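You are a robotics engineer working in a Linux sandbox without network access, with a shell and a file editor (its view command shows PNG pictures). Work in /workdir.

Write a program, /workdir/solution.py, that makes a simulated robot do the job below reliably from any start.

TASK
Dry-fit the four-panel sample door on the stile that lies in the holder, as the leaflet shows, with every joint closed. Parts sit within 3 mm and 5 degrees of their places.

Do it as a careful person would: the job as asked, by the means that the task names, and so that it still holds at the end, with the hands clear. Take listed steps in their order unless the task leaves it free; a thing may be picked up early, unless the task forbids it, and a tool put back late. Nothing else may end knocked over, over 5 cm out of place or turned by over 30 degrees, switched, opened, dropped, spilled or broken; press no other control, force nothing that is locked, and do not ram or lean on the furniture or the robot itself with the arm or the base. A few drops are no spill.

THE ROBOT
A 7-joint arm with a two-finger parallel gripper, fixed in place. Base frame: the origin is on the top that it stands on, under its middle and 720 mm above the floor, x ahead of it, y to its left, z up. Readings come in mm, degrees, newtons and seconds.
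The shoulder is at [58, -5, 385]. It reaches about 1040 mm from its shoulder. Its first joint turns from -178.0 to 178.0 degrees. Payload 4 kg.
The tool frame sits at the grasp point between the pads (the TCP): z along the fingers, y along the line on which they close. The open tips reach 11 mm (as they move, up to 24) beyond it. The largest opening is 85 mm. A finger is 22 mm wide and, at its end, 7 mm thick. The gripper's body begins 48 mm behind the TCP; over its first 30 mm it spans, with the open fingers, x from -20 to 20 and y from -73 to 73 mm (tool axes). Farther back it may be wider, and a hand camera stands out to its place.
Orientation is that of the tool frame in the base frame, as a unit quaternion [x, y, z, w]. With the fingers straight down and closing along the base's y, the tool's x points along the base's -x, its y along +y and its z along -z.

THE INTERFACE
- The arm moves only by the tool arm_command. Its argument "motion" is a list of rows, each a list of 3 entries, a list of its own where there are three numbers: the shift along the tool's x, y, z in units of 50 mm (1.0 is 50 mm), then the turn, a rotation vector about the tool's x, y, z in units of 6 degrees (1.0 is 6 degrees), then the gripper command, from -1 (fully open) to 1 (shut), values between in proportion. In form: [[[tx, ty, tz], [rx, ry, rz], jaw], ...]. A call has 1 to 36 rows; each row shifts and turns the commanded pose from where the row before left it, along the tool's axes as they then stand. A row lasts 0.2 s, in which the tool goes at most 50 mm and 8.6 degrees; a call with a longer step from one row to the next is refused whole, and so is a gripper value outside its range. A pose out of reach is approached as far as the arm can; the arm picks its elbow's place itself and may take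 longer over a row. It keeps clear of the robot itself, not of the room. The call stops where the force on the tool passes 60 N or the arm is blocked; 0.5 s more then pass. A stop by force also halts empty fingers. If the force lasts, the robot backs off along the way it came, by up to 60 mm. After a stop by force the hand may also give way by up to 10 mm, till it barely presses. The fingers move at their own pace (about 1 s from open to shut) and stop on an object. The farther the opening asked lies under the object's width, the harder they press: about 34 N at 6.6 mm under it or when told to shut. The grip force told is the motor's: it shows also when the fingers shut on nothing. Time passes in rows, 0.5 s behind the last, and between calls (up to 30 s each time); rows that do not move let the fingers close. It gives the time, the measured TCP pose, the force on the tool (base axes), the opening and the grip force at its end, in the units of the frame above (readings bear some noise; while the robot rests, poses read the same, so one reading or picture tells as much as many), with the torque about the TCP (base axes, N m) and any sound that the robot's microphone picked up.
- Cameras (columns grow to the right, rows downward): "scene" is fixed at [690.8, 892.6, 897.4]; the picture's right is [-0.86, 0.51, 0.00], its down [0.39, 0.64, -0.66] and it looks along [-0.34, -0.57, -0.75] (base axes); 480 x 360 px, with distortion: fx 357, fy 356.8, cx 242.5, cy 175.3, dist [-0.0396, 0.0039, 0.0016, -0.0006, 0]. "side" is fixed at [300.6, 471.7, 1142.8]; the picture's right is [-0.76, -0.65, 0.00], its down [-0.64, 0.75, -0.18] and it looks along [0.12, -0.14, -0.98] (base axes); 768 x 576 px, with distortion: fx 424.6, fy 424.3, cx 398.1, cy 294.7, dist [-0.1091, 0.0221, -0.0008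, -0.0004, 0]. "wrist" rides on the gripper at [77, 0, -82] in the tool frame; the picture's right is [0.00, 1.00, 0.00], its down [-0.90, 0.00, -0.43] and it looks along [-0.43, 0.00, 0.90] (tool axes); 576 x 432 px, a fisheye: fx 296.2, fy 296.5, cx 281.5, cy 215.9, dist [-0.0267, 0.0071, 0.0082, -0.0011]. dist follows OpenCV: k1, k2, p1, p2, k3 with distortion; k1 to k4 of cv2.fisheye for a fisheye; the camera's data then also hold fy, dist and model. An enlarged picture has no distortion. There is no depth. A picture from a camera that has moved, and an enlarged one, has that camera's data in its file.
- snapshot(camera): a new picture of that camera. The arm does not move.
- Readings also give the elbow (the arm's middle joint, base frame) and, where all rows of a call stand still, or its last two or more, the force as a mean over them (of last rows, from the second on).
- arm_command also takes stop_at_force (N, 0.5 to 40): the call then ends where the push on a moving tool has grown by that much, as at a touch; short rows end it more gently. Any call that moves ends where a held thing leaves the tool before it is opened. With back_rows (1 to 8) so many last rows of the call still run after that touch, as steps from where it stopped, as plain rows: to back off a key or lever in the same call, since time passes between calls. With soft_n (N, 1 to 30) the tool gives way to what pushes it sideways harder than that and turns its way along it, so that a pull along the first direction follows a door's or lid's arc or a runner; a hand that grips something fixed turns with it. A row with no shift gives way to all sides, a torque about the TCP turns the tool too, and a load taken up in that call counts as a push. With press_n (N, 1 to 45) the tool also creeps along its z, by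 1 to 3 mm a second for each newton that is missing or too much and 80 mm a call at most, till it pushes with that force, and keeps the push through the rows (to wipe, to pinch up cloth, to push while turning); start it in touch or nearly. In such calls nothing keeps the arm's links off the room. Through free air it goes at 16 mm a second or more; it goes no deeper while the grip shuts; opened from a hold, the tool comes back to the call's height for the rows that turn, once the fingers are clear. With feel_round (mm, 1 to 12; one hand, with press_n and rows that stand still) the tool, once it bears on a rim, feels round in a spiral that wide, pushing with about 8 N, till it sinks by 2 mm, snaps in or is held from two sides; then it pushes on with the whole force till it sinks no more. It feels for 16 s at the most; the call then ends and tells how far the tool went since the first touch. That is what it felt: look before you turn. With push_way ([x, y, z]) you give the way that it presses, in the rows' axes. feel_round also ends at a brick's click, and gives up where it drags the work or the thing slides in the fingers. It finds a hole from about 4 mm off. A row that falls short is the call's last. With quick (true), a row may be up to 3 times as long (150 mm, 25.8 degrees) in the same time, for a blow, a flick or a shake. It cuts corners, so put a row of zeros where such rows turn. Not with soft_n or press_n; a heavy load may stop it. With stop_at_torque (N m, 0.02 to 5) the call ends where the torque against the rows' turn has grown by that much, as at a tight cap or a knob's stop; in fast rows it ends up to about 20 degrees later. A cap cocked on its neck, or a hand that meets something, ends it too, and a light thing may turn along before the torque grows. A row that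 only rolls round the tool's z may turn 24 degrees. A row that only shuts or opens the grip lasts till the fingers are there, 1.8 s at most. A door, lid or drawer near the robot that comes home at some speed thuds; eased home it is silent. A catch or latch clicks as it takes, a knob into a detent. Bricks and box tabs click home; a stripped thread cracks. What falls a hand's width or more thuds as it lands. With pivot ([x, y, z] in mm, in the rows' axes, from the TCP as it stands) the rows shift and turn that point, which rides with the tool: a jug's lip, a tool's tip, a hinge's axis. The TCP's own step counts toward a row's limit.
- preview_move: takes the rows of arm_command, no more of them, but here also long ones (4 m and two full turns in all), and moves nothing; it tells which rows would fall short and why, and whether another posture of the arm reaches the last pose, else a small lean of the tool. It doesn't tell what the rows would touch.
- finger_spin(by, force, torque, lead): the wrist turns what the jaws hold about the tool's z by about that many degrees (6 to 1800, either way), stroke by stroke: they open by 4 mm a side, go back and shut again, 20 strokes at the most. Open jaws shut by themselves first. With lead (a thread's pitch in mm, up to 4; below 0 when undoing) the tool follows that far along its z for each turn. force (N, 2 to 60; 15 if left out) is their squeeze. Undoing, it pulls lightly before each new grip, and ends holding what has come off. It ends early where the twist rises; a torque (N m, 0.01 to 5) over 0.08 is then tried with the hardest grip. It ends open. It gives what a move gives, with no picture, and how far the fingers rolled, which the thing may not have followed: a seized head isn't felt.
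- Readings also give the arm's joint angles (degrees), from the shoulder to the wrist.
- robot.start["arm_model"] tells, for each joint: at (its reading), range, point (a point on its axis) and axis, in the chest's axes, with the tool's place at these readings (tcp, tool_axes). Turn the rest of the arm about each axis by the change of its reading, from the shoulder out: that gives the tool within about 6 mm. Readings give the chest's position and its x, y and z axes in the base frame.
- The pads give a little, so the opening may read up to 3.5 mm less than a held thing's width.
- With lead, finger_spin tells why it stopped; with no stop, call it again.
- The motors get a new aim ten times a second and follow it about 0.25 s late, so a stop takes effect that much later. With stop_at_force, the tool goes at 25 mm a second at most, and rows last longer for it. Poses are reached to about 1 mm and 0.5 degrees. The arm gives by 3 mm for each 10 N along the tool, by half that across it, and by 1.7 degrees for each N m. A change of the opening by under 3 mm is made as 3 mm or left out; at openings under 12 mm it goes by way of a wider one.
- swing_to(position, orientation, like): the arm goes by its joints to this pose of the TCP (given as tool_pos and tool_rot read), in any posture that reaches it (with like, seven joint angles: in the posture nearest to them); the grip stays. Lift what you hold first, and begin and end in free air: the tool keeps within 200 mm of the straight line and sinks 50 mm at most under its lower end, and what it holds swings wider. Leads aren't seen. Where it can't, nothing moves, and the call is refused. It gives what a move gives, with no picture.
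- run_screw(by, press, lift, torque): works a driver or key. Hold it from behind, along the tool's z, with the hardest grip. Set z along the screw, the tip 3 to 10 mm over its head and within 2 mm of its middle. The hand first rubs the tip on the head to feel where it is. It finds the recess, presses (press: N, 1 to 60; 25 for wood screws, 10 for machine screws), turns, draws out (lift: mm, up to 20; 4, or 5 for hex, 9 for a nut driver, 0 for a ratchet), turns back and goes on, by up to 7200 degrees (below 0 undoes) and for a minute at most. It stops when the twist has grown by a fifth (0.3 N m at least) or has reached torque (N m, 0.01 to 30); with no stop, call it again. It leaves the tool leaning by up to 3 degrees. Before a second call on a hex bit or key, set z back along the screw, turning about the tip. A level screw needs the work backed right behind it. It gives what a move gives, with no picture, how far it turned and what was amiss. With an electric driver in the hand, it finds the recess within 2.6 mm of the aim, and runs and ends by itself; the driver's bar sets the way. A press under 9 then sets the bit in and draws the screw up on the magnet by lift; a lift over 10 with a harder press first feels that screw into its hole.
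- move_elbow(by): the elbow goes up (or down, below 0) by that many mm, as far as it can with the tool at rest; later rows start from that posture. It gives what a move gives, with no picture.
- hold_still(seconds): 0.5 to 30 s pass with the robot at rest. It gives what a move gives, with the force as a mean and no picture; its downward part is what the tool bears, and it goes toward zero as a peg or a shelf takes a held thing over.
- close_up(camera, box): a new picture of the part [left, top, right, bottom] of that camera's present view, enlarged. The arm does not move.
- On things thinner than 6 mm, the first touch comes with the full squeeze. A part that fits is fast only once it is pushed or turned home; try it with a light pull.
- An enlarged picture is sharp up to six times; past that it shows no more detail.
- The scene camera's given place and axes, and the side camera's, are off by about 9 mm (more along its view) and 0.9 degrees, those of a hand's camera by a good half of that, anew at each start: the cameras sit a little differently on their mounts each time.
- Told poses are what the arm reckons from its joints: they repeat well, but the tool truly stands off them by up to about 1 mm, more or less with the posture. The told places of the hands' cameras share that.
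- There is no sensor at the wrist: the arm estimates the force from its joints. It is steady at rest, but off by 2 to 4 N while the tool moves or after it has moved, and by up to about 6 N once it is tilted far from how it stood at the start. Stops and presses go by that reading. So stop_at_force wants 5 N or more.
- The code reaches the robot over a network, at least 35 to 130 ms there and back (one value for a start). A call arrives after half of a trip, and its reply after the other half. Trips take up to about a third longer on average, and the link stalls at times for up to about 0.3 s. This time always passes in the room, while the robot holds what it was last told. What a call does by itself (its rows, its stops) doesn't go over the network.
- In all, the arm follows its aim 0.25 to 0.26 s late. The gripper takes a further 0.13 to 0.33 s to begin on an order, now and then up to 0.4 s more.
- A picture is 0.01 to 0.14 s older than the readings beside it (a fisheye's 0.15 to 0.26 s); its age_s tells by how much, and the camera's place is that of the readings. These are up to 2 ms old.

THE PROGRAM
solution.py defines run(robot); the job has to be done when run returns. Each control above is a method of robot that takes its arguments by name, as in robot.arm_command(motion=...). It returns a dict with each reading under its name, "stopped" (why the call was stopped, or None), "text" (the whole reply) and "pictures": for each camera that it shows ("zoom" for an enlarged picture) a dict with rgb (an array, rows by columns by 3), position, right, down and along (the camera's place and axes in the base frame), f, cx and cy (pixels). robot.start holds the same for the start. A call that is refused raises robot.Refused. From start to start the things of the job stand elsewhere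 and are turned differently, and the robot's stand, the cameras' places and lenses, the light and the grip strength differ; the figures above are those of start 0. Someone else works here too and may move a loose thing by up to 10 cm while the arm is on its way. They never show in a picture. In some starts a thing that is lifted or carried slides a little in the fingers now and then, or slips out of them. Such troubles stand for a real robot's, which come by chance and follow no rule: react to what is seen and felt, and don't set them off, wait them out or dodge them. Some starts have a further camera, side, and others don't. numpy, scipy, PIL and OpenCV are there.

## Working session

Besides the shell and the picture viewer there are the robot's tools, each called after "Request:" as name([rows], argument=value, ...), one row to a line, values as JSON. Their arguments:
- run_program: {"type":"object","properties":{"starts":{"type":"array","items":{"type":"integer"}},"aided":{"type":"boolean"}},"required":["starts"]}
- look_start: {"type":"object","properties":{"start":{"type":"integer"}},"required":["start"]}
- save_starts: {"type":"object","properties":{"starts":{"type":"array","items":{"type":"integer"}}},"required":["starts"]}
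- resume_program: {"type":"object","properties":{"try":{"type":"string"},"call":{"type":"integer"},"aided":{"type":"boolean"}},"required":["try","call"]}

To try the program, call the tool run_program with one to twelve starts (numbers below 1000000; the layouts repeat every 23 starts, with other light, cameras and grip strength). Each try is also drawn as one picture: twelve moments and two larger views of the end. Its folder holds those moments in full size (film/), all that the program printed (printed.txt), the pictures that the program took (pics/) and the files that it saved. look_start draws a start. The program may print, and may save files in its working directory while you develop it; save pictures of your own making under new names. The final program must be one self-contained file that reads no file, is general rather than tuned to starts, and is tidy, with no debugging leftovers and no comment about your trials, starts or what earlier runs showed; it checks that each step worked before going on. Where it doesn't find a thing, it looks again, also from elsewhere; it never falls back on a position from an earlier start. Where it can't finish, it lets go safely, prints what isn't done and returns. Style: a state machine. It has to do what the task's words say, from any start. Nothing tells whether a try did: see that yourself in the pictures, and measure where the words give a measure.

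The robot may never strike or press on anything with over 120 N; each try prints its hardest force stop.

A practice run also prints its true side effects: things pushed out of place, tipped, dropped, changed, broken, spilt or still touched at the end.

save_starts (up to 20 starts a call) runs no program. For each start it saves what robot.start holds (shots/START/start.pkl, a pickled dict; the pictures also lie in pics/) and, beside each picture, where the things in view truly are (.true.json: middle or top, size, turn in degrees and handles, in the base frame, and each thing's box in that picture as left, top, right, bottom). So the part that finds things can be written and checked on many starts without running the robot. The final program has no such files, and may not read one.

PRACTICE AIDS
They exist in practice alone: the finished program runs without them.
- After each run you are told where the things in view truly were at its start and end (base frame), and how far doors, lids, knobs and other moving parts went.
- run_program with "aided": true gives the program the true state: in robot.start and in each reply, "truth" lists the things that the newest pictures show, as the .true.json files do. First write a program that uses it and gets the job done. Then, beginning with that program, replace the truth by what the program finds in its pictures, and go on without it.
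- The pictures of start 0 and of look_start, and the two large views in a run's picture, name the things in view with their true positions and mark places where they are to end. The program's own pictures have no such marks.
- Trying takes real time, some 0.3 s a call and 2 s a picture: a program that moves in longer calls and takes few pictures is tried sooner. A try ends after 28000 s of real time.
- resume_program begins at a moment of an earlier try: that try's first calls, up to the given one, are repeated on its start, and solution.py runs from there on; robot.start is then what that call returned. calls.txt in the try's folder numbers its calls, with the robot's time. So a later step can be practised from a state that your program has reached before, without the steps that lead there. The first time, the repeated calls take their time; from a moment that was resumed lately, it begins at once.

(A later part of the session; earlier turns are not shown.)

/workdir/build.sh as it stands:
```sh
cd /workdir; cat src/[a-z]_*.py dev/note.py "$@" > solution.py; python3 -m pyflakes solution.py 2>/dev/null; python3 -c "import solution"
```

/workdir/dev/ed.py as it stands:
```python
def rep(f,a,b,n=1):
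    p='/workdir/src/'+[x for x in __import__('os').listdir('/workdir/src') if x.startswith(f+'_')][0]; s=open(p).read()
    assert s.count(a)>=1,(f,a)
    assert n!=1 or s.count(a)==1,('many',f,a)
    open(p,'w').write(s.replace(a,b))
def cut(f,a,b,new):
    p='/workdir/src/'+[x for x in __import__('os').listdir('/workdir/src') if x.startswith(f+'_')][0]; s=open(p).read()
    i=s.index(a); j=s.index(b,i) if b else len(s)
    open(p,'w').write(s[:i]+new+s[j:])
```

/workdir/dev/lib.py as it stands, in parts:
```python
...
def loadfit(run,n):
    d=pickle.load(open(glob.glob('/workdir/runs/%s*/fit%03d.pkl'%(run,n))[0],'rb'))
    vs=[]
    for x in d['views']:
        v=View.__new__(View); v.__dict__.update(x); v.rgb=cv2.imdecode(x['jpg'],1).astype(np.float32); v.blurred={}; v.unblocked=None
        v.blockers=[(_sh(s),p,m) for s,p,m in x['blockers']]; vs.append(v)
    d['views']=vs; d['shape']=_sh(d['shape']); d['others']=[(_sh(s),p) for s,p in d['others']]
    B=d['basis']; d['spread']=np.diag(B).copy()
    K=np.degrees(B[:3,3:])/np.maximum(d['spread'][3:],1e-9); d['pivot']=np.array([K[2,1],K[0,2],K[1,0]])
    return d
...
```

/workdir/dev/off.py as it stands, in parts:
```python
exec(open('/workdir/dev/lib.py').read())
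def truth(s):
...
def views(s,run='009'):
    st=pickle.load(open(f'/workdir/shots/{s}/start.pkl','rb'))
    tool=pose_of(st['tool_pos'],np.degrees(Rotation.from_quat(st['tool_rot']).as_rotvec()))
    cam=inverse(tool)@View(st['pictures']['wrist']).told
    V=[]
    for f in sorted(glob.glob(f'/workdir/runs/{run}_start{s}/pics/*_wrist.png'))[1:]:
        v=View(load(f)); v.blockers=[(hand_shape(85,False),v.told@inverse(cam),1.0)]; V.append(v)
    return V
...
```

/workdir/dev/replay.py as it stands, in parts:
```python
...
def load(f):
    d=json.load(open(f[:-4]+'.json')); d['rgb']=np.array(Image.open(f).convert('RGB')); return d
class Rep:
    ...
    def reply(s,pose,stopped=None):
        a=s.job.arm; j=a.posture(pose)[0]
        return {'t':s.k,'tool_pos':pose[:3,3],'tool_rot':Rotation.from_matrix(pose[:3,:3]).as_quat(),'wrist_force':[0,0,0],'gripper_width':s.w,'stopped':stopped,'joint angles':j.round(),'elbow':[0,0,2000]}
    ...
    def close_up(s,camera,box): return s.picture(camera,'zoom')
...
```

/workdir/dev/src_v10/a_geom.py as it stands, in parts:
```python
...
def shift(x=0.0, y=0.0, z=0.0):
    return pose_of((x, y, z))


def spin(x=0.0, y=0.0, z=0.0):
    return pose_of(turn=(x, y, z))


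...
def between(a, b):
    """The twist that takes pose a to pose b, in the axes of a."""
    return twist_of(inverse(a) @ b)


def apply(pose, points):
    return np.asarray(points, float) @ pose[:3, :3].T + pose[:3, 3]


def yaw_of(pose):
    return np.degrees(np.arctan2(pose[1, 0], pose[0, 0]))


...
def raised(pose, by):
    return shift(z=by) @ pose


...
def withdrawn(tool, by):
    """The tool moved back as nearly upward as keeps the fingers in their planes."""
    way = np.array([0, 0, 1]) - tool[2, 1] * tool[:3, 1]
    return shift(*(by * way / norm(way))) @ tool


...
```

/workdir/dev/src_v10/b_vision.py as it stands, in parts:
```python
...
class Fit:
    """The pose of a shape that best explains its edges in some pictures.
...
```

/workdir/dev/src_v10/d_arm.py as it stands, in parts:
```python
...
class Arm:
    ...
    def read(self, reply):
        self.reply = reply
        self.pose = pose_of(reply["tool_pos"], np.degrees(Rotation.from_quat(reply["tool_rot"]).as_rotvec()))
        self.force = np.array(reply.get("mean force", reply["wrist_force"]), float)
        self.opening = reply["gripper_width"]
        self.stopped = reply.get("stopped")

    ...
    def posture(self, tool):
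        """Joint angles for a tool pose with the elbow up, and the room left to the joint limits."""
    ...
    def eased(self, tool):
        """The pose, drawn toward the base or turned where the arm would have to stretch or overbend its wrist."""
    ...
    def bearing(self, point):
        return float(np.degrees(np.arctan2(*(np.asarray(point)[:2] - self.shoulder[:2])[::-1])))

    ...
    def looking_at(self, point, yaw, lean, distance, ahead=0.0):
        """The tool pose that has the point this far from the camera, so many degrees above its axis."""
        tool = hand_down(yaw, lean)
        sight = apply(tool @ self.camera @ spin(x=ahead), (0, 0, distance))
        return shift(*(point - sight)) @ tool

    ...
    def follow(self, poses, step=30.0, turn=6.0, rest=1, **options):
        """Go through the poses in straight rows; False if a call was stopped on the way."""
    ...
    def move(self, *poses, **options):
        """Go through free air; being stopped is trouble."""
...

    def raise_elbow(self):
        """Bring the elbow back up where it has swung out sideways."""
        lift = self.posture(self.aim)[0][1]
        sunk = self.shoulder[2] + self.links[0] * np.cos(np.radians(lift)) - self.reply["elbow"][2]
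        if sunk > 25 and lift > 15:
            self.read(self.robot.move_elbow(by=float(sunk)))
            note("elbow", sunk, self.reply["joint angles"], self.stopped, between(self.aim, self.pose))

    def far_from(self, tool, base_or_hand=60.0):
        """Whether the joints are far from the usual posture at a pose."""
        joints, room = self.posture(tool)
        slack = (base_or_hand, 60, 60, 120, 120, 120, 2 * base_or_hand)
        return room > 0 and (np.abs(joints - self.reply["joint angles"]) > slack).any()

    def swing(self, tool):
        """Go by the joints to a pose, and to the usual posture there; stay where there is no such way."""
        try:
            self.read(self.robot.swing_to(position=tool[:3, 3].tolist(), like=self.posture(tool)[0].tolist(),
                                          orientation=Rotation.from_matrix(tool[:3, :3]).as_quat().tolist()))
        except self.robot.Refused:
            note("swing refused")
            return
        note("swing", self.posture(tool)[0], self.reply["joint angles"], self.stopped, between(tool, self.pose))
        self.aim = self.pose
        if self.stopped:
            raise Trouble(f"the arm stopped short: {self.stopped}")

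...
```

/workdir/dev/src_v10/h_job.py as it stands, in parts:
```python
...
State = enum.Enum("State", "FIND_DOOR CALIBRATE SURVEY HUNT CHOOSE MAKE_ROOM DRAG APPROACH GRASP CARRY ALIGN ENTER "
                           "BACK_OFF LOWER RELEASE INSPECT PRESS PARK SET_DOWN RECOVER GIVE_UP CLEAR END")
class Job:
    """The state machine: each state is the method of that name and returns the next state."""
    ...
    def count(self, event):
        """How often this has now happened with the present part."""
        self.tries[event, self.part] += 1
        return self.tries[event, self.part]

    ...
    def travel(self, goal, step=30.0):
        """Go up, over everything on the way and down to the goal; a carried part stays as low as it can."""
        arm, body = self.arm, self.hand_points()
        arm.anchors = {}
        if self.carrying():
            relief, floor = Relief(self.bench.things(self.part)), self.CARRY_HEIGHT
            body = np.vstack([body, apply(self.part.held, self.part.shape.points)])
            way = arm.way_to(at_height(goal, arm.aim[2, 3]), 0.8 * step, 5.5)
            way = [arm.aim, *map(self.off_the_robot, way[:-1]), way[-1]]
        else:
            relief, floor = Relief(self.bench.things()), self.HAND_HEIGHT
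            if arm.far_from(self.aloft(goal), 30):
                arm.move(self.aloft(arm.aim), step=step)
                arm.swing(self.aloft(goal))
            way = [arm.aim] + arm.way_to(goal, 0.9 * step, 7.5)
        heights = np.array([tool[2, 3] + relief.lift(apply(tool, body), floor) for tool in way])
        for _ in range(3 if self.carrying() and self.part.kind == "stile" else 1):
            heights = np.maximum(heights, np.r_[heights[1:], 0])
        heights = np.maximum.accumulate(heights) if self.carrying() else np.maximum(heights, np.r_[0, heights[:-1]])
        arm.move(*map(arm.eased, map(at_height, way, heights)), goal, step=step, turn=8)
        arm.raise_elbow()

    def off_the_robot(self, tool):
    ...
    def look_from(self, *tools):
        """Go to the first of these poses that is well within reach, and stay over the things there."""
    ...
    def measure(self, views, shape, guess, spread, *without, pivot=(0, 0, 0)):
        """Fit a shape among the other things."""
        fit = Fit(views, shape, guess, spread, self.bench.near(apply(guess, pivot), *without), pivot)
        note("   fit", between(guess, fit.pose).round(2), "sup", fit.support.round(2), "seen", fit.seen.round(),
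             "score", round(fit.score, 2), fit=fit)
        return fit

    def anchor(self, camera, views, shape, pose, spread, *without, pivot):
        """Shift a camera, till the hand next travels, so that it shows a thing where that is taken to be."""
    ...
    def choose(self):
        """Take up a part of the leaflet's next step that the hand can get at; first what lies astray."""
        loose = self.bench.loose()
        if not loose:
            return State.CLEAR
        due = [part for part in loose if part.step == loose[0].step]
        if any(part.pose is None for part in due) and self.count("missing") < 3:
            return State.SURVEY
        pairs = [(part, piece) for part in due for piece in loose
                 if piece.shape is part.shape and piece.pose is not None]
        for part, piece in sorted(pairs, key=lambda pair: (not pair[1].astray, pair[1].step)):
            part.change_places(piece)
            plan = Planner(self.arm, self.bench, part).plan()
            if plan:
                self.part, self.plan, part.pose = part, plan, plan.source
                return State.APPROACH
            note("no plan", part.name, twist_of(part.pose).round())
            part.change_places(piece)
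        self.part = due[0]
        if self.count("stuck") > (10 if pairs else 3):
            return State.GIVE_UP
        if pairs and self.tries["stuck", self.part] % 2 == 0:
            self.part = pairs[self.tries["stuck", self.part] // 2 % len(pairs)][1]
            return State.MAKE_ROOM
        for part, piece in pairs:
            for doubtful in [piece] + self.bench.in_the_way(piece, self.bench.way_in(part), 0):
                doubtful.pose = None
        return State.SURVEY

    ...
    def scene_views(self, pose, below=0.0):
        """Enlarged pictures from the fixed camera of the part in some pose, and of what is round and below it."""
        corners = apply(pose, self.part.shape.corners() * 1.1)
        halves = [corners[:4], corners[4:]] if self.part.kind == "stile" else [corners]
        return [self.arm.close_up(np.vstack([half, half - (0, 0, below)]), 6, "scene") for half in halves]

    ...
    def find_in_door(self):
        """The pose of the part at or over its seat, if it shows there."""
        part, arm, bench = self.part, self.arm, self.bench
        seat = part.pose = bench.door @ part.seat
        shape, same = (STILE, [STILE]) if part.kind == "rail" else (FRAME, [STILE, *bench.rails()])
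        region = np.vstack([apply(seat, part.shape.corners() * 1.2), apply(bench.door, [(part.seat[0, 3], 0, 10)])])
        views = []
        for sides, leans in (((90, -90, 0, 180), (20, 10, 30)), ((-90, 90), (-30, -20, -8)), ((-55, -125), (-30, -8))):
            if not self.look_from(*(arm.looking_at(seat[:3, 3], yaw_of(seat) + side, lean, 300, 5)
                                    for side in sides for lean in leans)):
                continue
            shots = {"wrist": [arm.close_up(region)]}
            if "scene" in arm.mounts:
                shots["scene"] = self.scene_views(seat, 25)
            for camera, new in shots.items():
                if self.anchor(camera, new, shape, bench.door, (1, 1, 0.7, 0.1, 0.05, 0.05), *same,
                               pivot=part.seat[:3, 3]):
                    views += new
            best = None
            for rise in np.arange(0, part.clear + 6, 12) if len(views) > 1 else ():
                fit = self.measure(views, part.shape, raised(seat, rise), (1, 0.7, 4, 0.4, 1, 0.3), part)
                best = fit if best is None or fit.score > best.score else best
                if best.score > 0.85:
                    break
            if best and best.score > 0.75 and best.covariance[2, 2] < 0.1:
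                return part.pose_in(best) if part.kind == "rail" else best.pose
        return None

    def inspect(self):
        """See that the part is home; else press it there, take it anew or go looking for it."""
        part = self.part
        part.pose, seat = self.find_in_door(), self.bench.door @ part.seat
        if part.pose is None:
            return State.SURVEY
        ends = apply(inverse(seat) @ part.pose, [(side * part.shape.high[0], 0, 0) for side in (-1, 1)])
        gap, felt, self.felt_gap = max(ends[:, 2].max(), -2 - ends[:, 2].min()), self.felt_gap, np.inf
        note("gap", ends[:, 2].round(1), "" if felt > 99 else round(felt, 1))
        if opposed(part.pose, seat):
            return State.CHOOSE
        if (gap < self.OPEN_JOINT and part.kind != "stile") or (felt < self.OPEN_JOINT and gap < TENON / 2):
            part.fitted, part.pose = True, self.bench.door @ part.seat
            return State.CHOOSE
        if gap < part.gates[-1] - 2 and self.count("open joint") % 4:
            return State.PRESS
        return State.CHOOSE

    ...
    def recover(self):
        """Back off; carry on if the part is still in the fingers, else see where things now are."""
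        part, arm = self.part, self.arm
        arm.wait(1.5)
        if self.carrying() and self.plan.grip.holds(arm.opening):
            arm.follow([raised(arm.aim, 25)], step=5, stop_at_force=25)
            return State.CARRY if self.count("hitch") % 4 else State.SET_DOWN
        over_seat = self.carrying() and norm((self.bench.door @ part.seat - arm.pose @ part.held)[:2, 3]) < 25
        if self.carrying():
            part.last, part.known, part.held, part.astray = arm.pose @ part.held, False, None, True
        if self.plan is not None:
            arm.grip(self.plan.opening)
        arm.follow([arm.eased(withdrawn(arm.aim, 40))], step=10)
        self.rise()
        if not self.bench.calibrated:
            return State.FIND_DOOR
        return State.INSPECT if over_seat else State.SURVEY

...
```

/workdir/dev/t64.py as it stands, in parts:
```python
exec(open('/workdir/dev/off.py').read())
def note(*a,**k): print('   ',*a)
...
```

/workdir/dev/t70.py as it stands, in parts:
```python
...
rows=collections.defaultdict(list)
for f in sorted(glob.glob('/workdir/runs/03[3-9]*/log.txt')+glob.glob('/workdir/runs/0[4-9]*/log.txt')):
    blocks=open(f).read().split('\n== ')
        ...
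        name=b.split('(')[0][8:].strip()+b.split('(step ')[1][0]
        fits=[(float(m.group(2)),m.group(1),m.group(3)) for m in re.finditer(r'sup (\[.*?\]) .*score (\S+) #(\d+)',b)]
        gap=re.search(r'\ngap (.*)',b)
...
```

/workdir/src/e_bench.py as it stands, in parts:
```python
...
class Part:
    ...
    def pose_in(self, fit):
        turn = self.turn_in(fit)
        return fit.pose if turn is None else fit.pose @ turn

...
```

View /tmp/a.png

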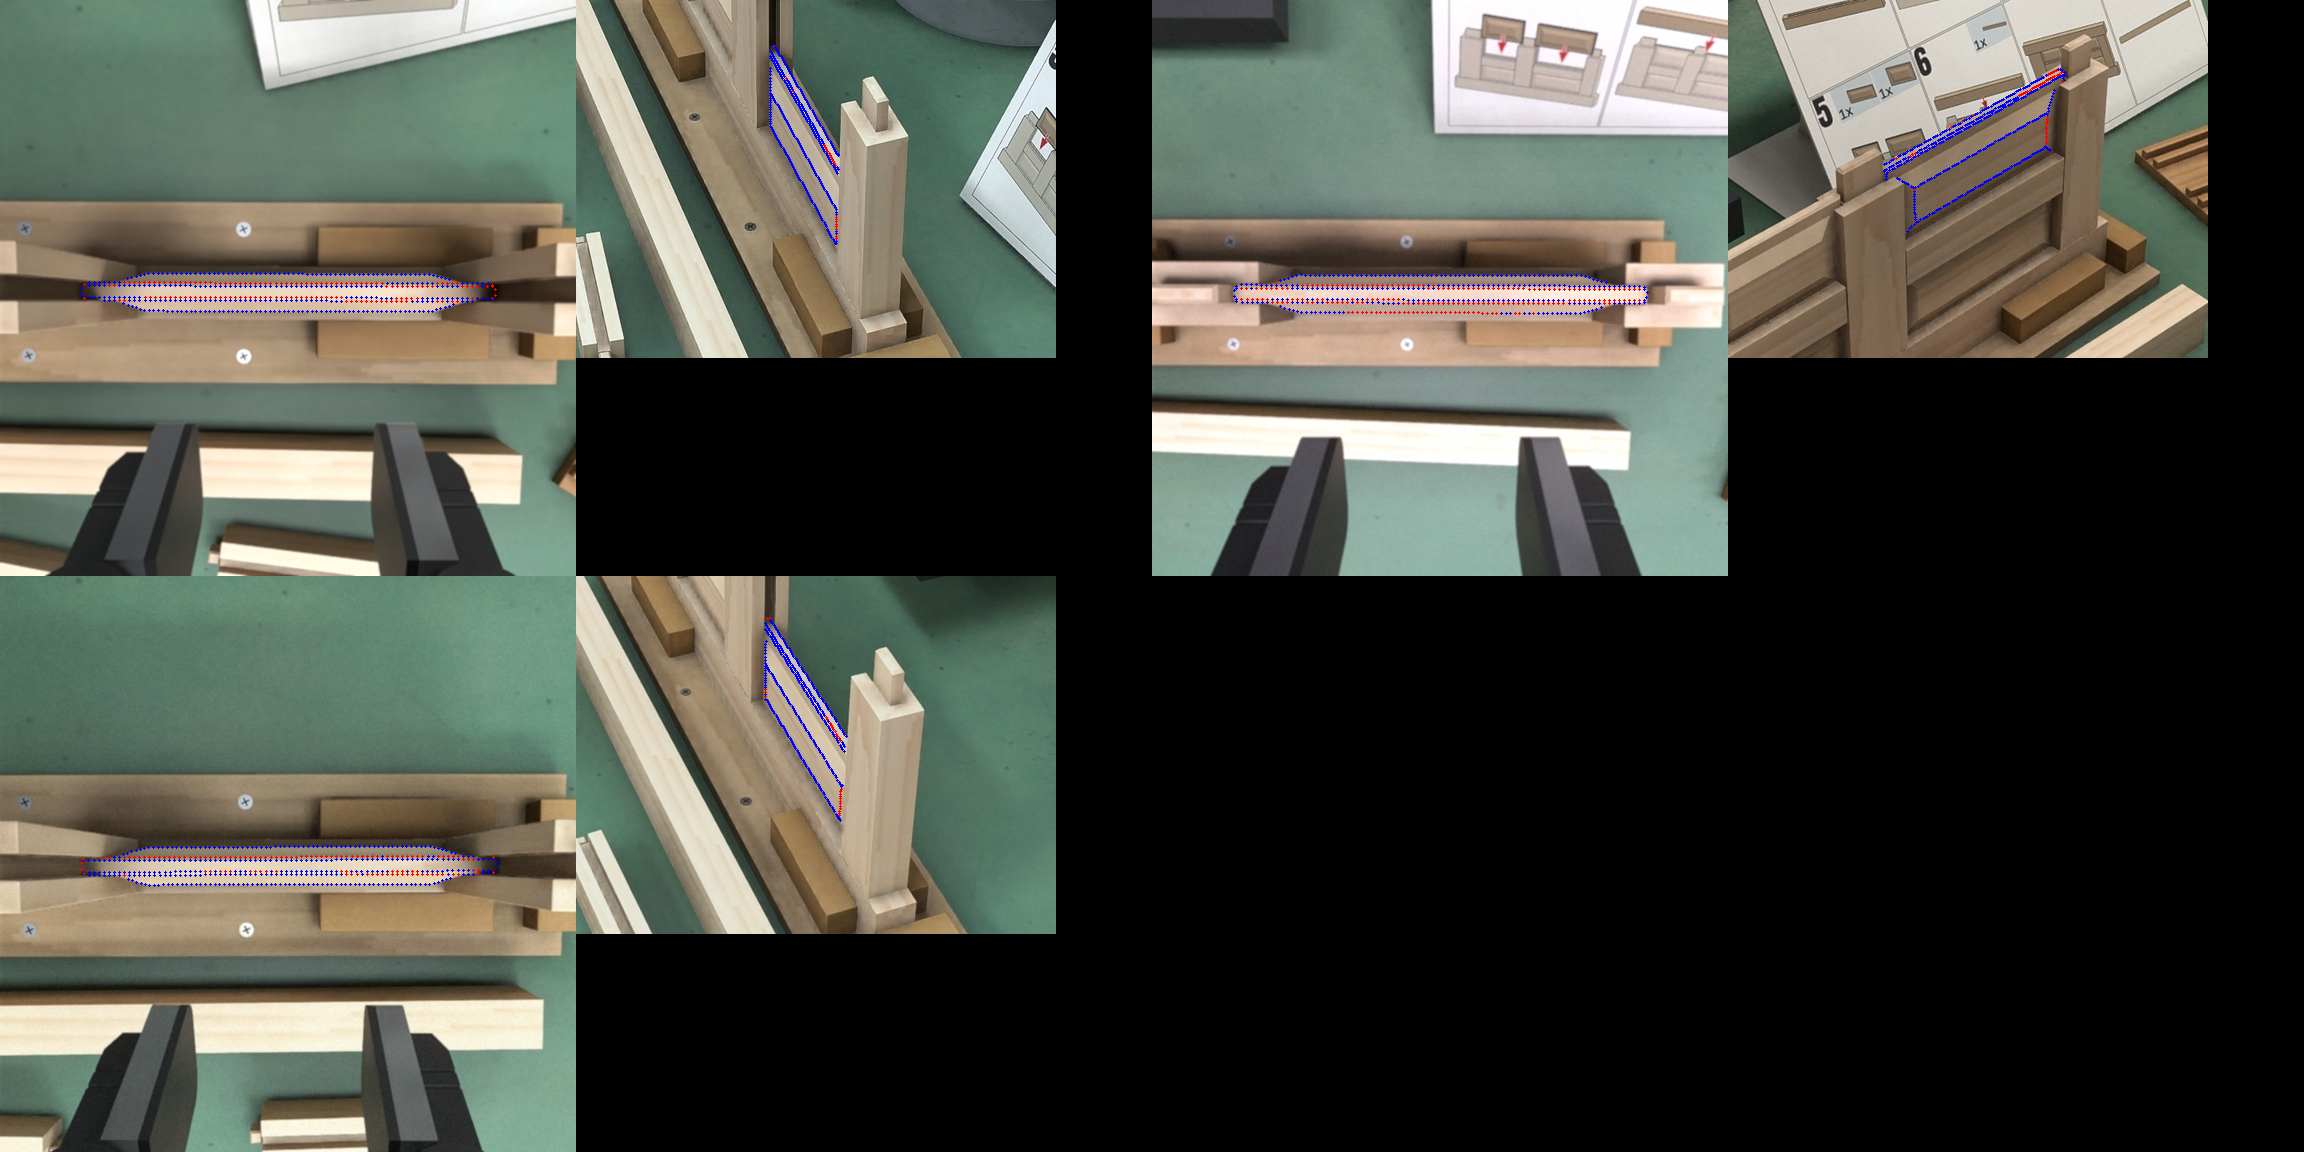

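```bash
cd /workdir && cat dev/off.py | head -60; cat > dev/t71.py <<'EOF'
exec(open('/workdir/dev/off.py').read())
import re
for f in sorted(glob.glob('/workdir/runs/03[3-9]*/log.txt')+glob.glob('/workdir/runs/0[4-9]*/log.txt')+glob.glob('/workdir/replays/044_start120/log.txt')):
    for b in open(f).read().split('\n== '):
        if not b.startswith('INSPECT') or 'panel' not in b[:30]: continue
        seen=0
        for m in re.finditer(r'score (\S+) #(\d+)',b):
            d=pickle.load(open(os.path.dirname(f)+'/fit%03d.pkl'%int(m.group(2)),'rb'))
            if len(d['views'])>max(seen,2):
                seen=len(d['views']); F=loadfit(os.path.dirname(f).replace('/workdir/runs/','').replace('/workdir/','../'),int(m.group(2)))
                out=[]
                for vs in (F.views[-2:],F.views[-2:-1],F.views[-1:],F.views[:1]):
                    g=Fit(vs,F.shape,F.guess,(1,0.7,4,0.4,1,0.3),F.others); out.append('%.2f z%.1f v%.2f'%(g.score,between(g.guess,g.pose)[2],g.covariance[2,2]))
                print(f.split('/')[3],b[8:27],seen,m.group(1),out,flush=True)
EOF
python3 dev/t71.py
```

```text
exec(open('/workdir/dev/lib.py').read())
def truth(s):
    T={}
    for f in glob.glob(f'/workdir/shots/{s}/pics/*.true.json'):
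        for t in json.load(open(f))['things']:
            T[(t['name'],tuple(t['centre']))]=t
    return list(T.values())
def views(s,run='009'):
    st=pickle.load(open(f'/workdir/shots/{s}/start.pkl','rb'))
    tool=pose_of(st['tool_pos'],np.degrees(Rotation.from_quat(st['tool_rot']).as_rotvec()))
    cam=inverse(tool)@View(st['pictures']['wrist']).told
    V=[]
    for f in sorted(glob.glob(f'/workdir/runs/{run}_start{s}/pics/*_wrist.png'))[1:]:
        v=View(load(f)); v.blockers=[(hand_shape(85,False),v.told@inverse(cam),1.0)]; V.append(v)
    return V
def note(*a,**k): pass
class R: pass
def offline(s):
    r=R(); r.start=pickle.load(open(f'/workdir/shots/{s}/start.pkl','rb')); arm=Arm(r)
    V=views(s); T=truth(s); b=Bench()
    d=[t for t in T if t['name']=='door stile' and t['tilt']==0][0]
    b.door=shift(*d['centre'])@spin(z=d['yaw'])
    t0=time.time(); b.find_loose_parts(V); 
    return arm,b,T,time.time()-t0

def _views(L):
    vs=[]
    for x in L:
        v=View.__new__(View); v.__dict__.update(x); v.rgb=cv2.imdecode(x['jpg'],1).astype(np.float32); v.blurred={}; v.unblocked=None
        v.blockers=[(_sh(s),p,m) for s,p,m in x['blockers']]; vs.append(v)
    return vs
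def loadjob(run,n=None):
    f=sorted(glob.glob('/workdir/runs/%s/job%s.pkl'%(run,'*' if n is None else '%03d'%n)))[0]
    d=pickle.load(open(f,'rb')); s=int(run.split('start')[1])%23
    r=R(); r.start=pickle.load(open(f'/workdir/shots/{s if s<12 else 0}/start.pkl','rb')); arm=Arm(r); arm.mounts=d['mount'] if isinstance(d['mount'],dict) else {'wrist':d['mount']}
    b=Bench(); b.door=d['door']; b.fixtures={_sh(k):v for k,v in d['fixtures'].items()}
    for p,(pose,a,f) in zip(b.parts,d['parts']): p.pose,p.astray,p.fitted=pose,a,f
    return arm,b,_views(d['views'])Traceback (most recent call last):
  File "/workdir/dev/t71.py", line 12, in <module>
    for vs in (F.views[-2:],F.views[-2:-1],F.views[-1:],F.views[:1]):
               ^^^^^^^
AttributeError: 'dict' object has no attribute 'views'
```

```bash
cd /workdir && grep -n "def loadfit" -A12 dev/lib.py; sed -i "s/F\.views/F['views']/g; s/F\.shape/F['shape']/g; s/F\.guess/F['guess']/g; s/F\.others/F['others']/g" dev/t71.py; python3 dev/t71.py
```

```text
33:def loadfit(run,n):
34-    d=pickle.load(open(glob.glob('/workdir/runs/%s*/fit%03d.pkl'%(run,n))[0],'rb'))
35-    vs=[]
36-    for x in d['views']:
37-        v=View.__new__(View); v.__dict__.update(x); v.rgb=cv2.imdecode(x['jpg'],1).astype(np.float32); v.blurred={}; v.unblocked=None
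38-        v.blockers=[(_sh(s),p,m) for s,p,m in x['blockers']]; vs.append(v)
39-    d['views']=vs; d['shape']=_sh(d['shape']); d['others']=[(_sh(s),p) for s,p in d['others']]
40-    B=d['basis']; d['spread']=np.diag(B).copy()
41-    K=np.degrees(B[:3,3:])/np.maximum(d['spread'][3:],1e-9); d['pivot']=np.array([K[2,1],K[0,2],K[1,0]])
42-    return d
43-def refit(d,**k):
44-    a=dict(views=d['views'],shape=d['shape'],guess=d['guess'],spread=d['spread'],others=d['others'],pivot=d['pivot']); a.update(k); return Fit(**a)
45-def drawfit(d,pose=None):
044_start120 short panel (step 3 4 0.88 ['0.86 z0.3 v0.03', '0.85 z0.3 v0.18', '0.86 z-0.2 v0.75', '0.88 z0.8 v0.52']
044_start120 long panel (step 3) 4 0.78 ['0.85 z0.4 v0.02', '0.88 z0.5 v0.18', '0.79 z0.5 v0.91', '0.70 z1.5 v0.83']
033_start26 long panel (step 5) 4 0.76 ['0.82 z0.7 v0.03', '0.85 z1.0 v0.08', '0.74 z0.7 v0.49', '0.71 z0.8 v0.39']
033_start27 short panel (step 3 4 0.85 ['0.80 z0.2 v0.09', '0.85 z0.1 v0.18', '0.69 z-0.2 v0.64', '0.90 z1.1 v0.59']
034_start24 short panel (step 3 4 0.89 ['0.89 z0.3 v0.03', '0.94 z0.7 v0.17', '0.82 z1.0 v0.78', '0.89 z1.3 v0.54']
034_start25 short panel (step 3 4 0.88 ['0.89 z2.0 v0.04', '0.98 z1.7 v0.17', '0.76 z0.7 v1.10', '0.89 z1.9 v0.60']
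034_start27 short panel (step 3 4 0.85 ['0.81 z0.4 v0.09', '0.87 z0.4 v0.18', '0.67 z0.0 v0.63', '0.89 z1.1 v0.71']
034_start31 short panel (step 3 4 0.88 ['0.85 z0.5 v0.03', '0.85 z1.0 v0.19', '0.86 z0.6 v0.90', '0.88 z1.1 v0.65']
034_start31 short panel (step 5 4 0.86 ['0.81 z0.5 v0.02', '0.84 z1.1 v0.09', '0.79 z0.7 v0.66', '0.93 z1.2 v0.35']
035_start24 short panel (step 3 4 0.91 ['0.89 z0.4 v0.03', '0.94 z0.6 v0.17', '0.82 z1.7 v0.77', '0.92 z1.1 v0.53']
035_start31 short panel (step 3 4 0.87 ['0.86 z0.3 v0.03', '0.85 z0.5 v0.19', '0.88 z0.1 v0.91', '0.85 z0.9 v0.66']
035_start31 short panel (step 5 4 0.87 ['0.82 z0.6 v0.02', '0.85 z0.9 v0.08', '0.79 z0.5 v0.66', '0.92 z1.1 v0.36']
035_start48 short panel (step 3 4 0.9 ['0.88 z0.3 v0.03', '0.86 z0.5 v0.19', '0.89 z1.1 v0.68', '0.92 z0.5 v0.45']
035_start48 short panel (step 5 4 0.87 ['0.81 z0.5 v0.02', '0.83 z0.8 v0.08', '0.76 z1.1 v0.52', '0.97 z0.7 v0.59']
036_start1 short panel (step 3 4 0.89 ['0.86 z0.7 v0.02', '0.84 z0.9 v0.16', '0.86 z2.2 v1.91', '0.90 z1.2 v0.42']
036_start1 long panel (step 3) 4 0.89 ['0.87 z0.1 v0.02', '0.88 z0.5 v0.16', '0.86 z0.3 v2.46', '0.89 z0.9 v0.68']
036_start3 short panel (step 3 4 0.91 ['0.86 z-0.0 v0.03', '0.88 z-0.0 v0.18', '0.85 z0.8 v0.76', '0.93 z0.6 v0.52']
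036_start3 long panel (step 3) 4 0.77 ['0.82 z0.7 v0.03', '0.86 z1.0 v0.18', '0.73 z1.3 v1.03', '0.71 z1.6 v0.78']
038_start1 short panel (step 3 4 0.87 ['0.86 z0.4 v0.02', '0.85 z0.5 v0.16', '0.86 z1.8 v1.90', '0.86 z0.9 v0.53']
038_start1 long panel (step 3) 4 0.91 ['0.87 z0.5 v0.02', '0.89 z0.7 v0.16', '0.85 z0.3 v2.59', '0.94 z2.0 v0.74']
041_start22 long panel (step 5) 4 0.77 ['0.88 z0.8 v0.04', '0.96 z1.0 v0.08', '0.71 z-6.6 v0.41', '0.65 z0.5 v0.38']
043_start22 long panel (step 5) 4 0.76 ['0.86 z0.7 v0.04', '0.95 z0.8 v0.08', '0.78 z0.4 v0.34', '0.62 z0.6 v0.39']
043_start68 short panel (step 3 4 0.84 ['0.81 z-0.0 v0.03', '0.85 z0.3 v0.17', '0.74 z0.2 v1.39', '0.84 z1.1 v0.67']
046_start116 short panel (step 3 4 0.84 ['0.82 z0.2 v0.04', '0.85 z0.2 v0.18', '0.74 z0.1 v1.05', '0.86 z1.5 v0.70']
046_start120 short panel (step 3 4 0.88 ['0.87 z0.3 v0.03', '0.86 z0.4 v0.19', '0.88 z0.5 v0.74', '0.88 z0.7 v0.47']
046_start120 long panel (step 3) 4 0.77 ['0.85 z2.5 v0.02', '0.88 z2.1 v0.19', '0.81 z0.2 v0.90', '0.72 z1.8 v0.85']
```

```bash
cd /workdir && python3 - <<'EOF'
exec(open('dev/ed.py').read())
cut('d','    def raise_elbow(self):','    def far_from(self','''    def raise_elbow(self):
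        """Bring the elbow back up where it has swung out sideways."""
        lift = self.posture(self.aim)[0][1]
        sunk = self.shoulder[2] + self.links[0] * np.cos(np.radians(lift)) - self.reply["elbow"][2]
        if abs(self.reply["joint angles"][2]) > 18 and lift > 15:
            self.read(self.robot.move_elbow(by=float(max(sunk, 0) + 50)))
            note("elbow", sunk, self.reply["joint angles"], self.stopped, between(self.aim, self.pose))

    def free_elbow(self):
        """Reach outward if the elbow is hemmed in by the top of the robot's post."""
        x, y, z = self.reply["elbow"]
        if x < 115 and y > 115 and z > 760:
            outward = apply(spin(z=self.bearing(self.aim[:3, 3])), (90, 0, 15))
            self.follow([shift(*outward) @ self.aim], step=10, stop_at_force=12)
            note("freed", (x, y, z), self.reply["elbow"], self.reply["joint angles"], self.stopped)
            self.raise_elbow()

''')
rep('d','''        """Go by the joints to a pose, and to the usual posture there; stay where there is no such way."""
''','''        """Go by the joints to a pose, and to the usual posture there; stay where there is no such way."""
        self.free_elbow()
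''')
rep('h','''        arm.move(*map(arm.eased, map(at_height, way, heights)), goal, step=step, turn=8)
        arm.raise_elbow()
''','''        way = [*map(arm.eased, map(at_height, way, heights)), goal]
        turn = abs(arm.posture(goal)[0][6] - arm.reply["joint angles"][6])
        for leg in np.array_split(way, min(1 + turn // 90, len(way))):      # the elbow drifts as the hand turns
            arm.move(*leg, step=step, turn=8)
            arm.raise_elbow()
''')
rep('h','''            arm.follow([raised(arm.aim, 25)], step=5, stop_at_force=25)
            return''','''            arm.follow([raised(arm.aim, 25)], step=5, stop_at_force=25)
            arm.free_elbow()
            return''')
rep('h','''        arm.follow([arm.eased(withdrawn(arm.aim, 40))], step=10)
        self.rise()''','''        arm.follow([arm.eased(withdrawn(arm.aim, 40))], step=10)
        arm.free_elbow()
        self.rise()''')
cut('h','        views = []\n        for sides, leans in (((90','    def inspect(self):','''        views, fits = [], []
        for sides, leans in (((90, -90, 0, 180), (20, 10, 30)), ((-90, 90), (-30, -20, -8)), ((-55, -125), (-30, -8))):
            if not self.look_from(*(arm.looking_at(seat[:3, 3], yaw_of(seat) + side, lean, 300, 5)
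                                    for side in sides for lean in leans)):
                continue
            shots = {"wrist": [arm.close_up(region)]}
            if "scene" in arm.mounts:
                shots["scene"] = self.scene_views(seat, 25)
            fresh = [view for camera, new in shots.items()
                     if self.anchor(camera, new, shape, bench.door, (1, 1, 0.7, 0.1, 0.05, 0.05), *same,
                                    pivot=part.seat[:3, 3]) for view in new]
            views = fresh if len(fresh) > 1 else views + fresh
            for rise in np.arange(0, part.clear + 6, 12) if len(views) > 1 else ():
                fit = self.measure(views, part.shape, raised(seat, rise), (1, 0.7, 4, 0.4, 1, 0.3), part)
                fits += [fit] * bool(fit.covariance[2, 2] < 0.1)
                if fit.score > 0.82:
                    break
            if any(fit.score > 0.78 for fit in fits):
                break
        best = max(fits, key=lambda fit: fit.score, default=None)
        note("in door", best and round(best.score, 2))
        if best is None or best.score < 0.7:
            return None
        return part.pose_in(best) if part.kind == "rail" else best.pose

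''')
rep('h','''        if any(part.pose is None for part in due) and self.count("missing") < 3:
            return State.SURVEY
''','''        missing = next((part for part in due if part.pose is None), None)
        if missing and self.count("missing") < 3:
            if not missing.astray:
                return State.SURVEY
            self.part = missing     # it may have dropped into its seat
            return State.INSPECT
''')
EOF
cat > dev/x_neg.py <<'EOF'

_ap=Job.approach
def _approach(self):
    p=self.part
    if self.count("neg")==1:
        keep=p.pose; note("NEG begin",p.name); r=self.find_in_door(); note("NEG",p.name,r is not None); p.pose=keep
    return _ap(self)
Job.approach=_approach
EOF
sh build.sh dev/x_neg.py
```

```text
(no output)
```

Request:
run_program(starts=[116,120,125,22,11], aided=true)

```text
start 116: the program ran to its end; ended at 1101 s after 647 calls; force stops 0; side effects: none; picture: runs/054_start116/film.png
truly, at the start (base frame, mm): door stile middle [369.0, 289.0, 20.0], turned 91.0 degrees; wide door rail middle [181.0, -120.0, 104.0], turned 118.0 degrees; lock rail middle [357.0, -25.0, 104.0], turned 118.0 degrees; narrow door rail middle [269.0, -72.0, 104.0], turned 118.0 degrees; short raised panel middle [363.0, 677.0, 47.0], turned 113.0 degrees; short raised panel middle [253.0, 629.0, 47.0], turned 113.0 degrees; short muntin middle [423.0, 445.0, 15.0], turned 96.0 degrees; long raised panel middle [308.0, 653.0, 47.0], turned 113.0 degrees; long raised panel middle [198.0, 606.0, 47.0], turned 113.0 degrees; long muntin middle [431.0, 228.0, 15.0], turned 89.0 degrees; door stile middle [265.0, 270.0, 32.0], turned 90.0 degrees; leaflet middle [-27.0, 541.0, 133.0], turned 93.0 degrees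; panel stand middle [280.0, 641.0, 10.0], turned 113.0 degrees
truly, at the end (base frame, mm): door stile middle [265.0, 271.0, 212.0], turned 90.0 degrees; wide door rail middle [265.0, 100.0, 122.0], turned 90.0 degrees; lock rail middle [265.0, 255.0, 122.0], turned 90.0 degrees; narrow door rail middle [265.0, 451.0, 122.0], turned 90.0 degrees; short raised panel middle [265.0, 180.0, 164.0], turned -90.0 degrees; short raised panel middle [265.0, 180.0, 79.0], turned -90.0 degrees; short muntin middle [265.0, 180.0, 122.0], turned 90.0 degrees; long raised panel middle [265.0, 356.0, 164.0], turned -90.0 degrees; long raised panel middle [265.0, 356.0, 79.0], turned -90.0 degrees; long muntin middle [265.0, 356.0, 122.0], turned 90.0 degrees; door stile middle [265.0, 270.0, 32.0], turned 90.0 degrees
The door is fitted, with every joint closed.

start 120: the program ran to its end; ended at 1111 s after 663 calls; force stops 0; side effects: none; picture: runs/054_start120/film.png
truly, at the start (base frame, mm): door stile middle [370.0, -136.0, 20.0], turned 44.0 degrees; wide door rail middle [-38.0, -240.0, 104.0], turned 63.0 degrees; lock rail middle [141.0, -330.0, 104.0], turned 63.0 degrees; narrow door rail middle [51.0, -285.0, 104.0], turned 63.0 degrees; short raised panel middle [611.0, 60.0, 47.0], turned 14.0 degrees; short raised panel middle [582.0, 176.0, 47.0], turned 14.0 degrees; short muntin middle [484.0, -108.0, 15.0], turned 38.0 degrees; long raised panel middle [596.0, 118.0, 47.0], turned 14.0 degrees; long raised panel middle [567.0, 235.0, 47.0], turned 14.0 degrees; long muntin middle [357.0, -240.0, 15.0], turned 34.0 degrees; door stile middle [308.0, -67.0, 32.0], turned 45.0 degrees; rail block middle [51.0, -285.0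, 17.0], turned 63.0 degrees
truly, at the end (base frame, mm): door stile middle [308.0, -67.0, 212.0], turned 45.0 degrees; wide door rail middle [188.0, -188.0, 122.0], turned 45.0 degrees; lock rail middle [297.0, -78.0, 122.0], turned 45.0 degrees; narrow door rail middle [435.0, 60.0, 122.0], turned 45.0 degrees; short raised panel middle [244.0, -131.0, 164.0], turned 45.0 degrees; short raised panel middle [245.0, -130.0, 79.0], turned -135.0 degrees; short muntin middle [244.0, -131.0, 122.0], turned 45.0 degrees; long raised panel middle [368.0, -7.0, 164.0], turned 45.0 degrees; long raised panel middle [368.0, -7.0, 79.0], turned -135.0 degrees; long muntin middle [368.0, -6.0, 122.0], turned 45.0 degrees; door stile middle [308.0, -67.0, 32.0], turned 45.0 degrees
The door is fitted, with every joint closed.

start 125: the program ran to its end; ended at 1182 s after 667 calls; force stops 0; side effects: none; picture: runs/054_start125/film.png
truly, at the start (base frame, mm): door stile middle [366.0, 314.0, 20.0], turned 88.0 degrees; wide door rail middle [205.0, -72.0, 104.0], turned 75.0 degrees; lock rail middle [398.0, -123.0, 104.0], turned 75.0 degrees; narrow door rail middle [302.0, -98.0, 104.0], turned 75.0 degrees; short raised panel middle [361.0, 657.0, 47.0], turned 86.0 degrees; short raised panel middle [242.0, 666.0, 47.0], turned 86.0 degrees; short muntin middle [431.0, 382.0, 15.0], turned 91.0 degrees; long raised panel middle [302.0, 661.0, 47.0], turned 86.0 degrees; long raised panel middle [182.0, 670.0, 47.0], turned 86.0 degrees; long muntin middle [428.0, 137.0, 15.0], turned 98.0 degrees; door stile middle [265.0, 270.0, 32.0], turned 90.0 degrees; leaflet middle [-61.0, 552.0, 133.0], turned 89.0 degrees
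truly, at the end (base frame, mm): door stile middle [265.0, 271.0, 212.0], turned 90.0 degrees; wide door rail middle [265.0, 101.0, 122.0], turned 90.0 degrees; lock rail middle [265.0, 256.0, 122.0], turned 90.0 degrees; narrow door rail middle [265.0, 451.0, 122.0], turned 90.0 degrees; short raised panel middle [265.0, 181.0, 164.0], turned -90.0 degrees; short raised panel middle [265.0, 180.0, 79.0], turned -90.0 degrees; short muntin middle [265.0, 181.0, 122.0], turned 90.0 degrees; long raised panel middle [265.0, 356.0, 164.0], turned -90.0 degrees; long raised panel middle [265.0, 355.0, 79.0], turned -90.0 degrees; long muntin middle [265.0, 355.0, 122.0], turned 90.0 degrees; door stile middle [265.0, 270.0, 32.0], turned 90.0 degrees
ALIGN: the arm stopped short: stopped in row 7: the held thing left the tool; the commanded pose is now the measured one
The door is fitted, with every joint closed.

start 22: the program ran to its end; ended at 1134 s after 646 calls; force stops 0; side effects: none; picture: runs/054_start22/film.png
truly, at the start (base frame, mm): door stile middle [360.0, 216.0, 20.0], turned 88.0 degrees; wide door rail middle [170.0, -187.0, 104.0], turned 117.0 degrees; lock rail middle [349.0, -97.0, 104.0], turned 117.0 degrees; narrow door rail middle [259.0, -142.0, 104.0], turned 117.0 degrees; short raised panel middle [408.0, 574.0, 47.0], turned 77.0 degrees; short raised panel middle [291.0, 602.0, 47.0], turned 77.0 degrees; short muntin middle [433.0, 307.0, 15.0], turned 100.0 degrees; long raised panel middle [350.0, 588.0, 47.0], turned 77.0 degrees; long raised panel middle [233.0, 616.0, 47.0], turned 77.0 degrees; long muntin middle [434.0, 76.0, 15.0], turned 86.0 degrees; door stile middle [265.0, 220.0, 32.0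], turned 90.0 degrees
truly, at the end (base frame, mm): door stile middle [266.0, 220.0, 212.0], turned 90.0 degrees; wide door rail middle [266.0, 50.0, 122.0], turned 90.0 degrees; lock rail middle [266.0, 206.0, 122.0], turned 90.0 degrees; narrow door rail middle [266.0, 401.0, 122.0], turned 90.0 degrees; short raised panel middle [265.0, 130.0, 164.0], turned -90.0 degrees; short raised panel middle [265.0, 130.0, 79.0], turned -90.0 degrees; short muntin middle [265.0, 131.0, 122.0], turned 90.0 degrees; long raised panel middle [266.0, 306.0, 164.0], turned 90.0 degrees; long raised panel middle [265.0, 306.0, 79.0], turned -90.0 degrees; long muntin middle [266.0, 306.0, 122.0], turned 90.0 degrees; door stile middle [265.0, 220.0, 32.0], turned 90.0 degrees
The door is fitted, with every joint closed.

start 11: the program ran to its end; ended at 1130 s after 625 calls; force stops 0; side effects: none; picture: runs/054_start11/film.png
truly, at the start (base frame, mm): door stile middle [372.0, 302.0, 20.0], turned 91.0 degrees; wide door rail middle [167.0, -107.0, 104.0], turned 103.0 degrees; lock rail middle [362.0, -60.0, 104.0], turned 103.0 degrees; narrow door rail middle [265.0, -83.0, 104.0], turned 103.0 degrees; short raised panel middle [410.0, 648.0, 47.0], turned 92.0 degrees; short raised panel middle [290.0, 644.0, 47.0], turned 92.0 degrees; short muntin middle [421.0, 382.0, 15.0], turned 91.0 degrees; long raised panel middle [350.0, 646.0, 47.0], turned 92.0 degrees; long raised panel middle [230.0, 642.0, 47.0], turned 92.0 degrees; long muntin middle [438.0, 186.0, 15.0], turned 87.0 degrees; door stile middle [265.0, 270.0, 32.0], turned 90.0 degrees; leaflet middle [0.0, 608.0, 133.0], turned 91.0 degrees
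truly, at the end (base frame, mm): door stile middle [265.0, 271.0, 212.0], turned 90.0 degrees; wide door rail middle [265.0, 100.0, 122.0], turned 90.0 degrees; lock rail middle [265.0, 256.0, 122.0], turned 90.0 degrees; narrow door rail middle [265.0, 451.0, 122.0], turned 90.0 degrees; short raised panel middle [265.0, 181.0, 164.0], turned -90.0 degrees; short raised panel middle [265.0, 181.0, 79.0], turned -90.0 degrees; short muntin middle [265.0, 181.0, 122.0], turned 90.0 degrees; long raised panel middle [265.0, 356.0, 164.0], turned -90.0 degrees; long raised panel middle [265.0, 355.0, 79.0], turned -90.0 degrees; long muntin middle [265.0, 356.0, 122.0], turned 90.0 degrees; door stile middle [265.0, 270.0, 32.0], turned 90.0 degrees
The door is fitted, with every joint closed.
```

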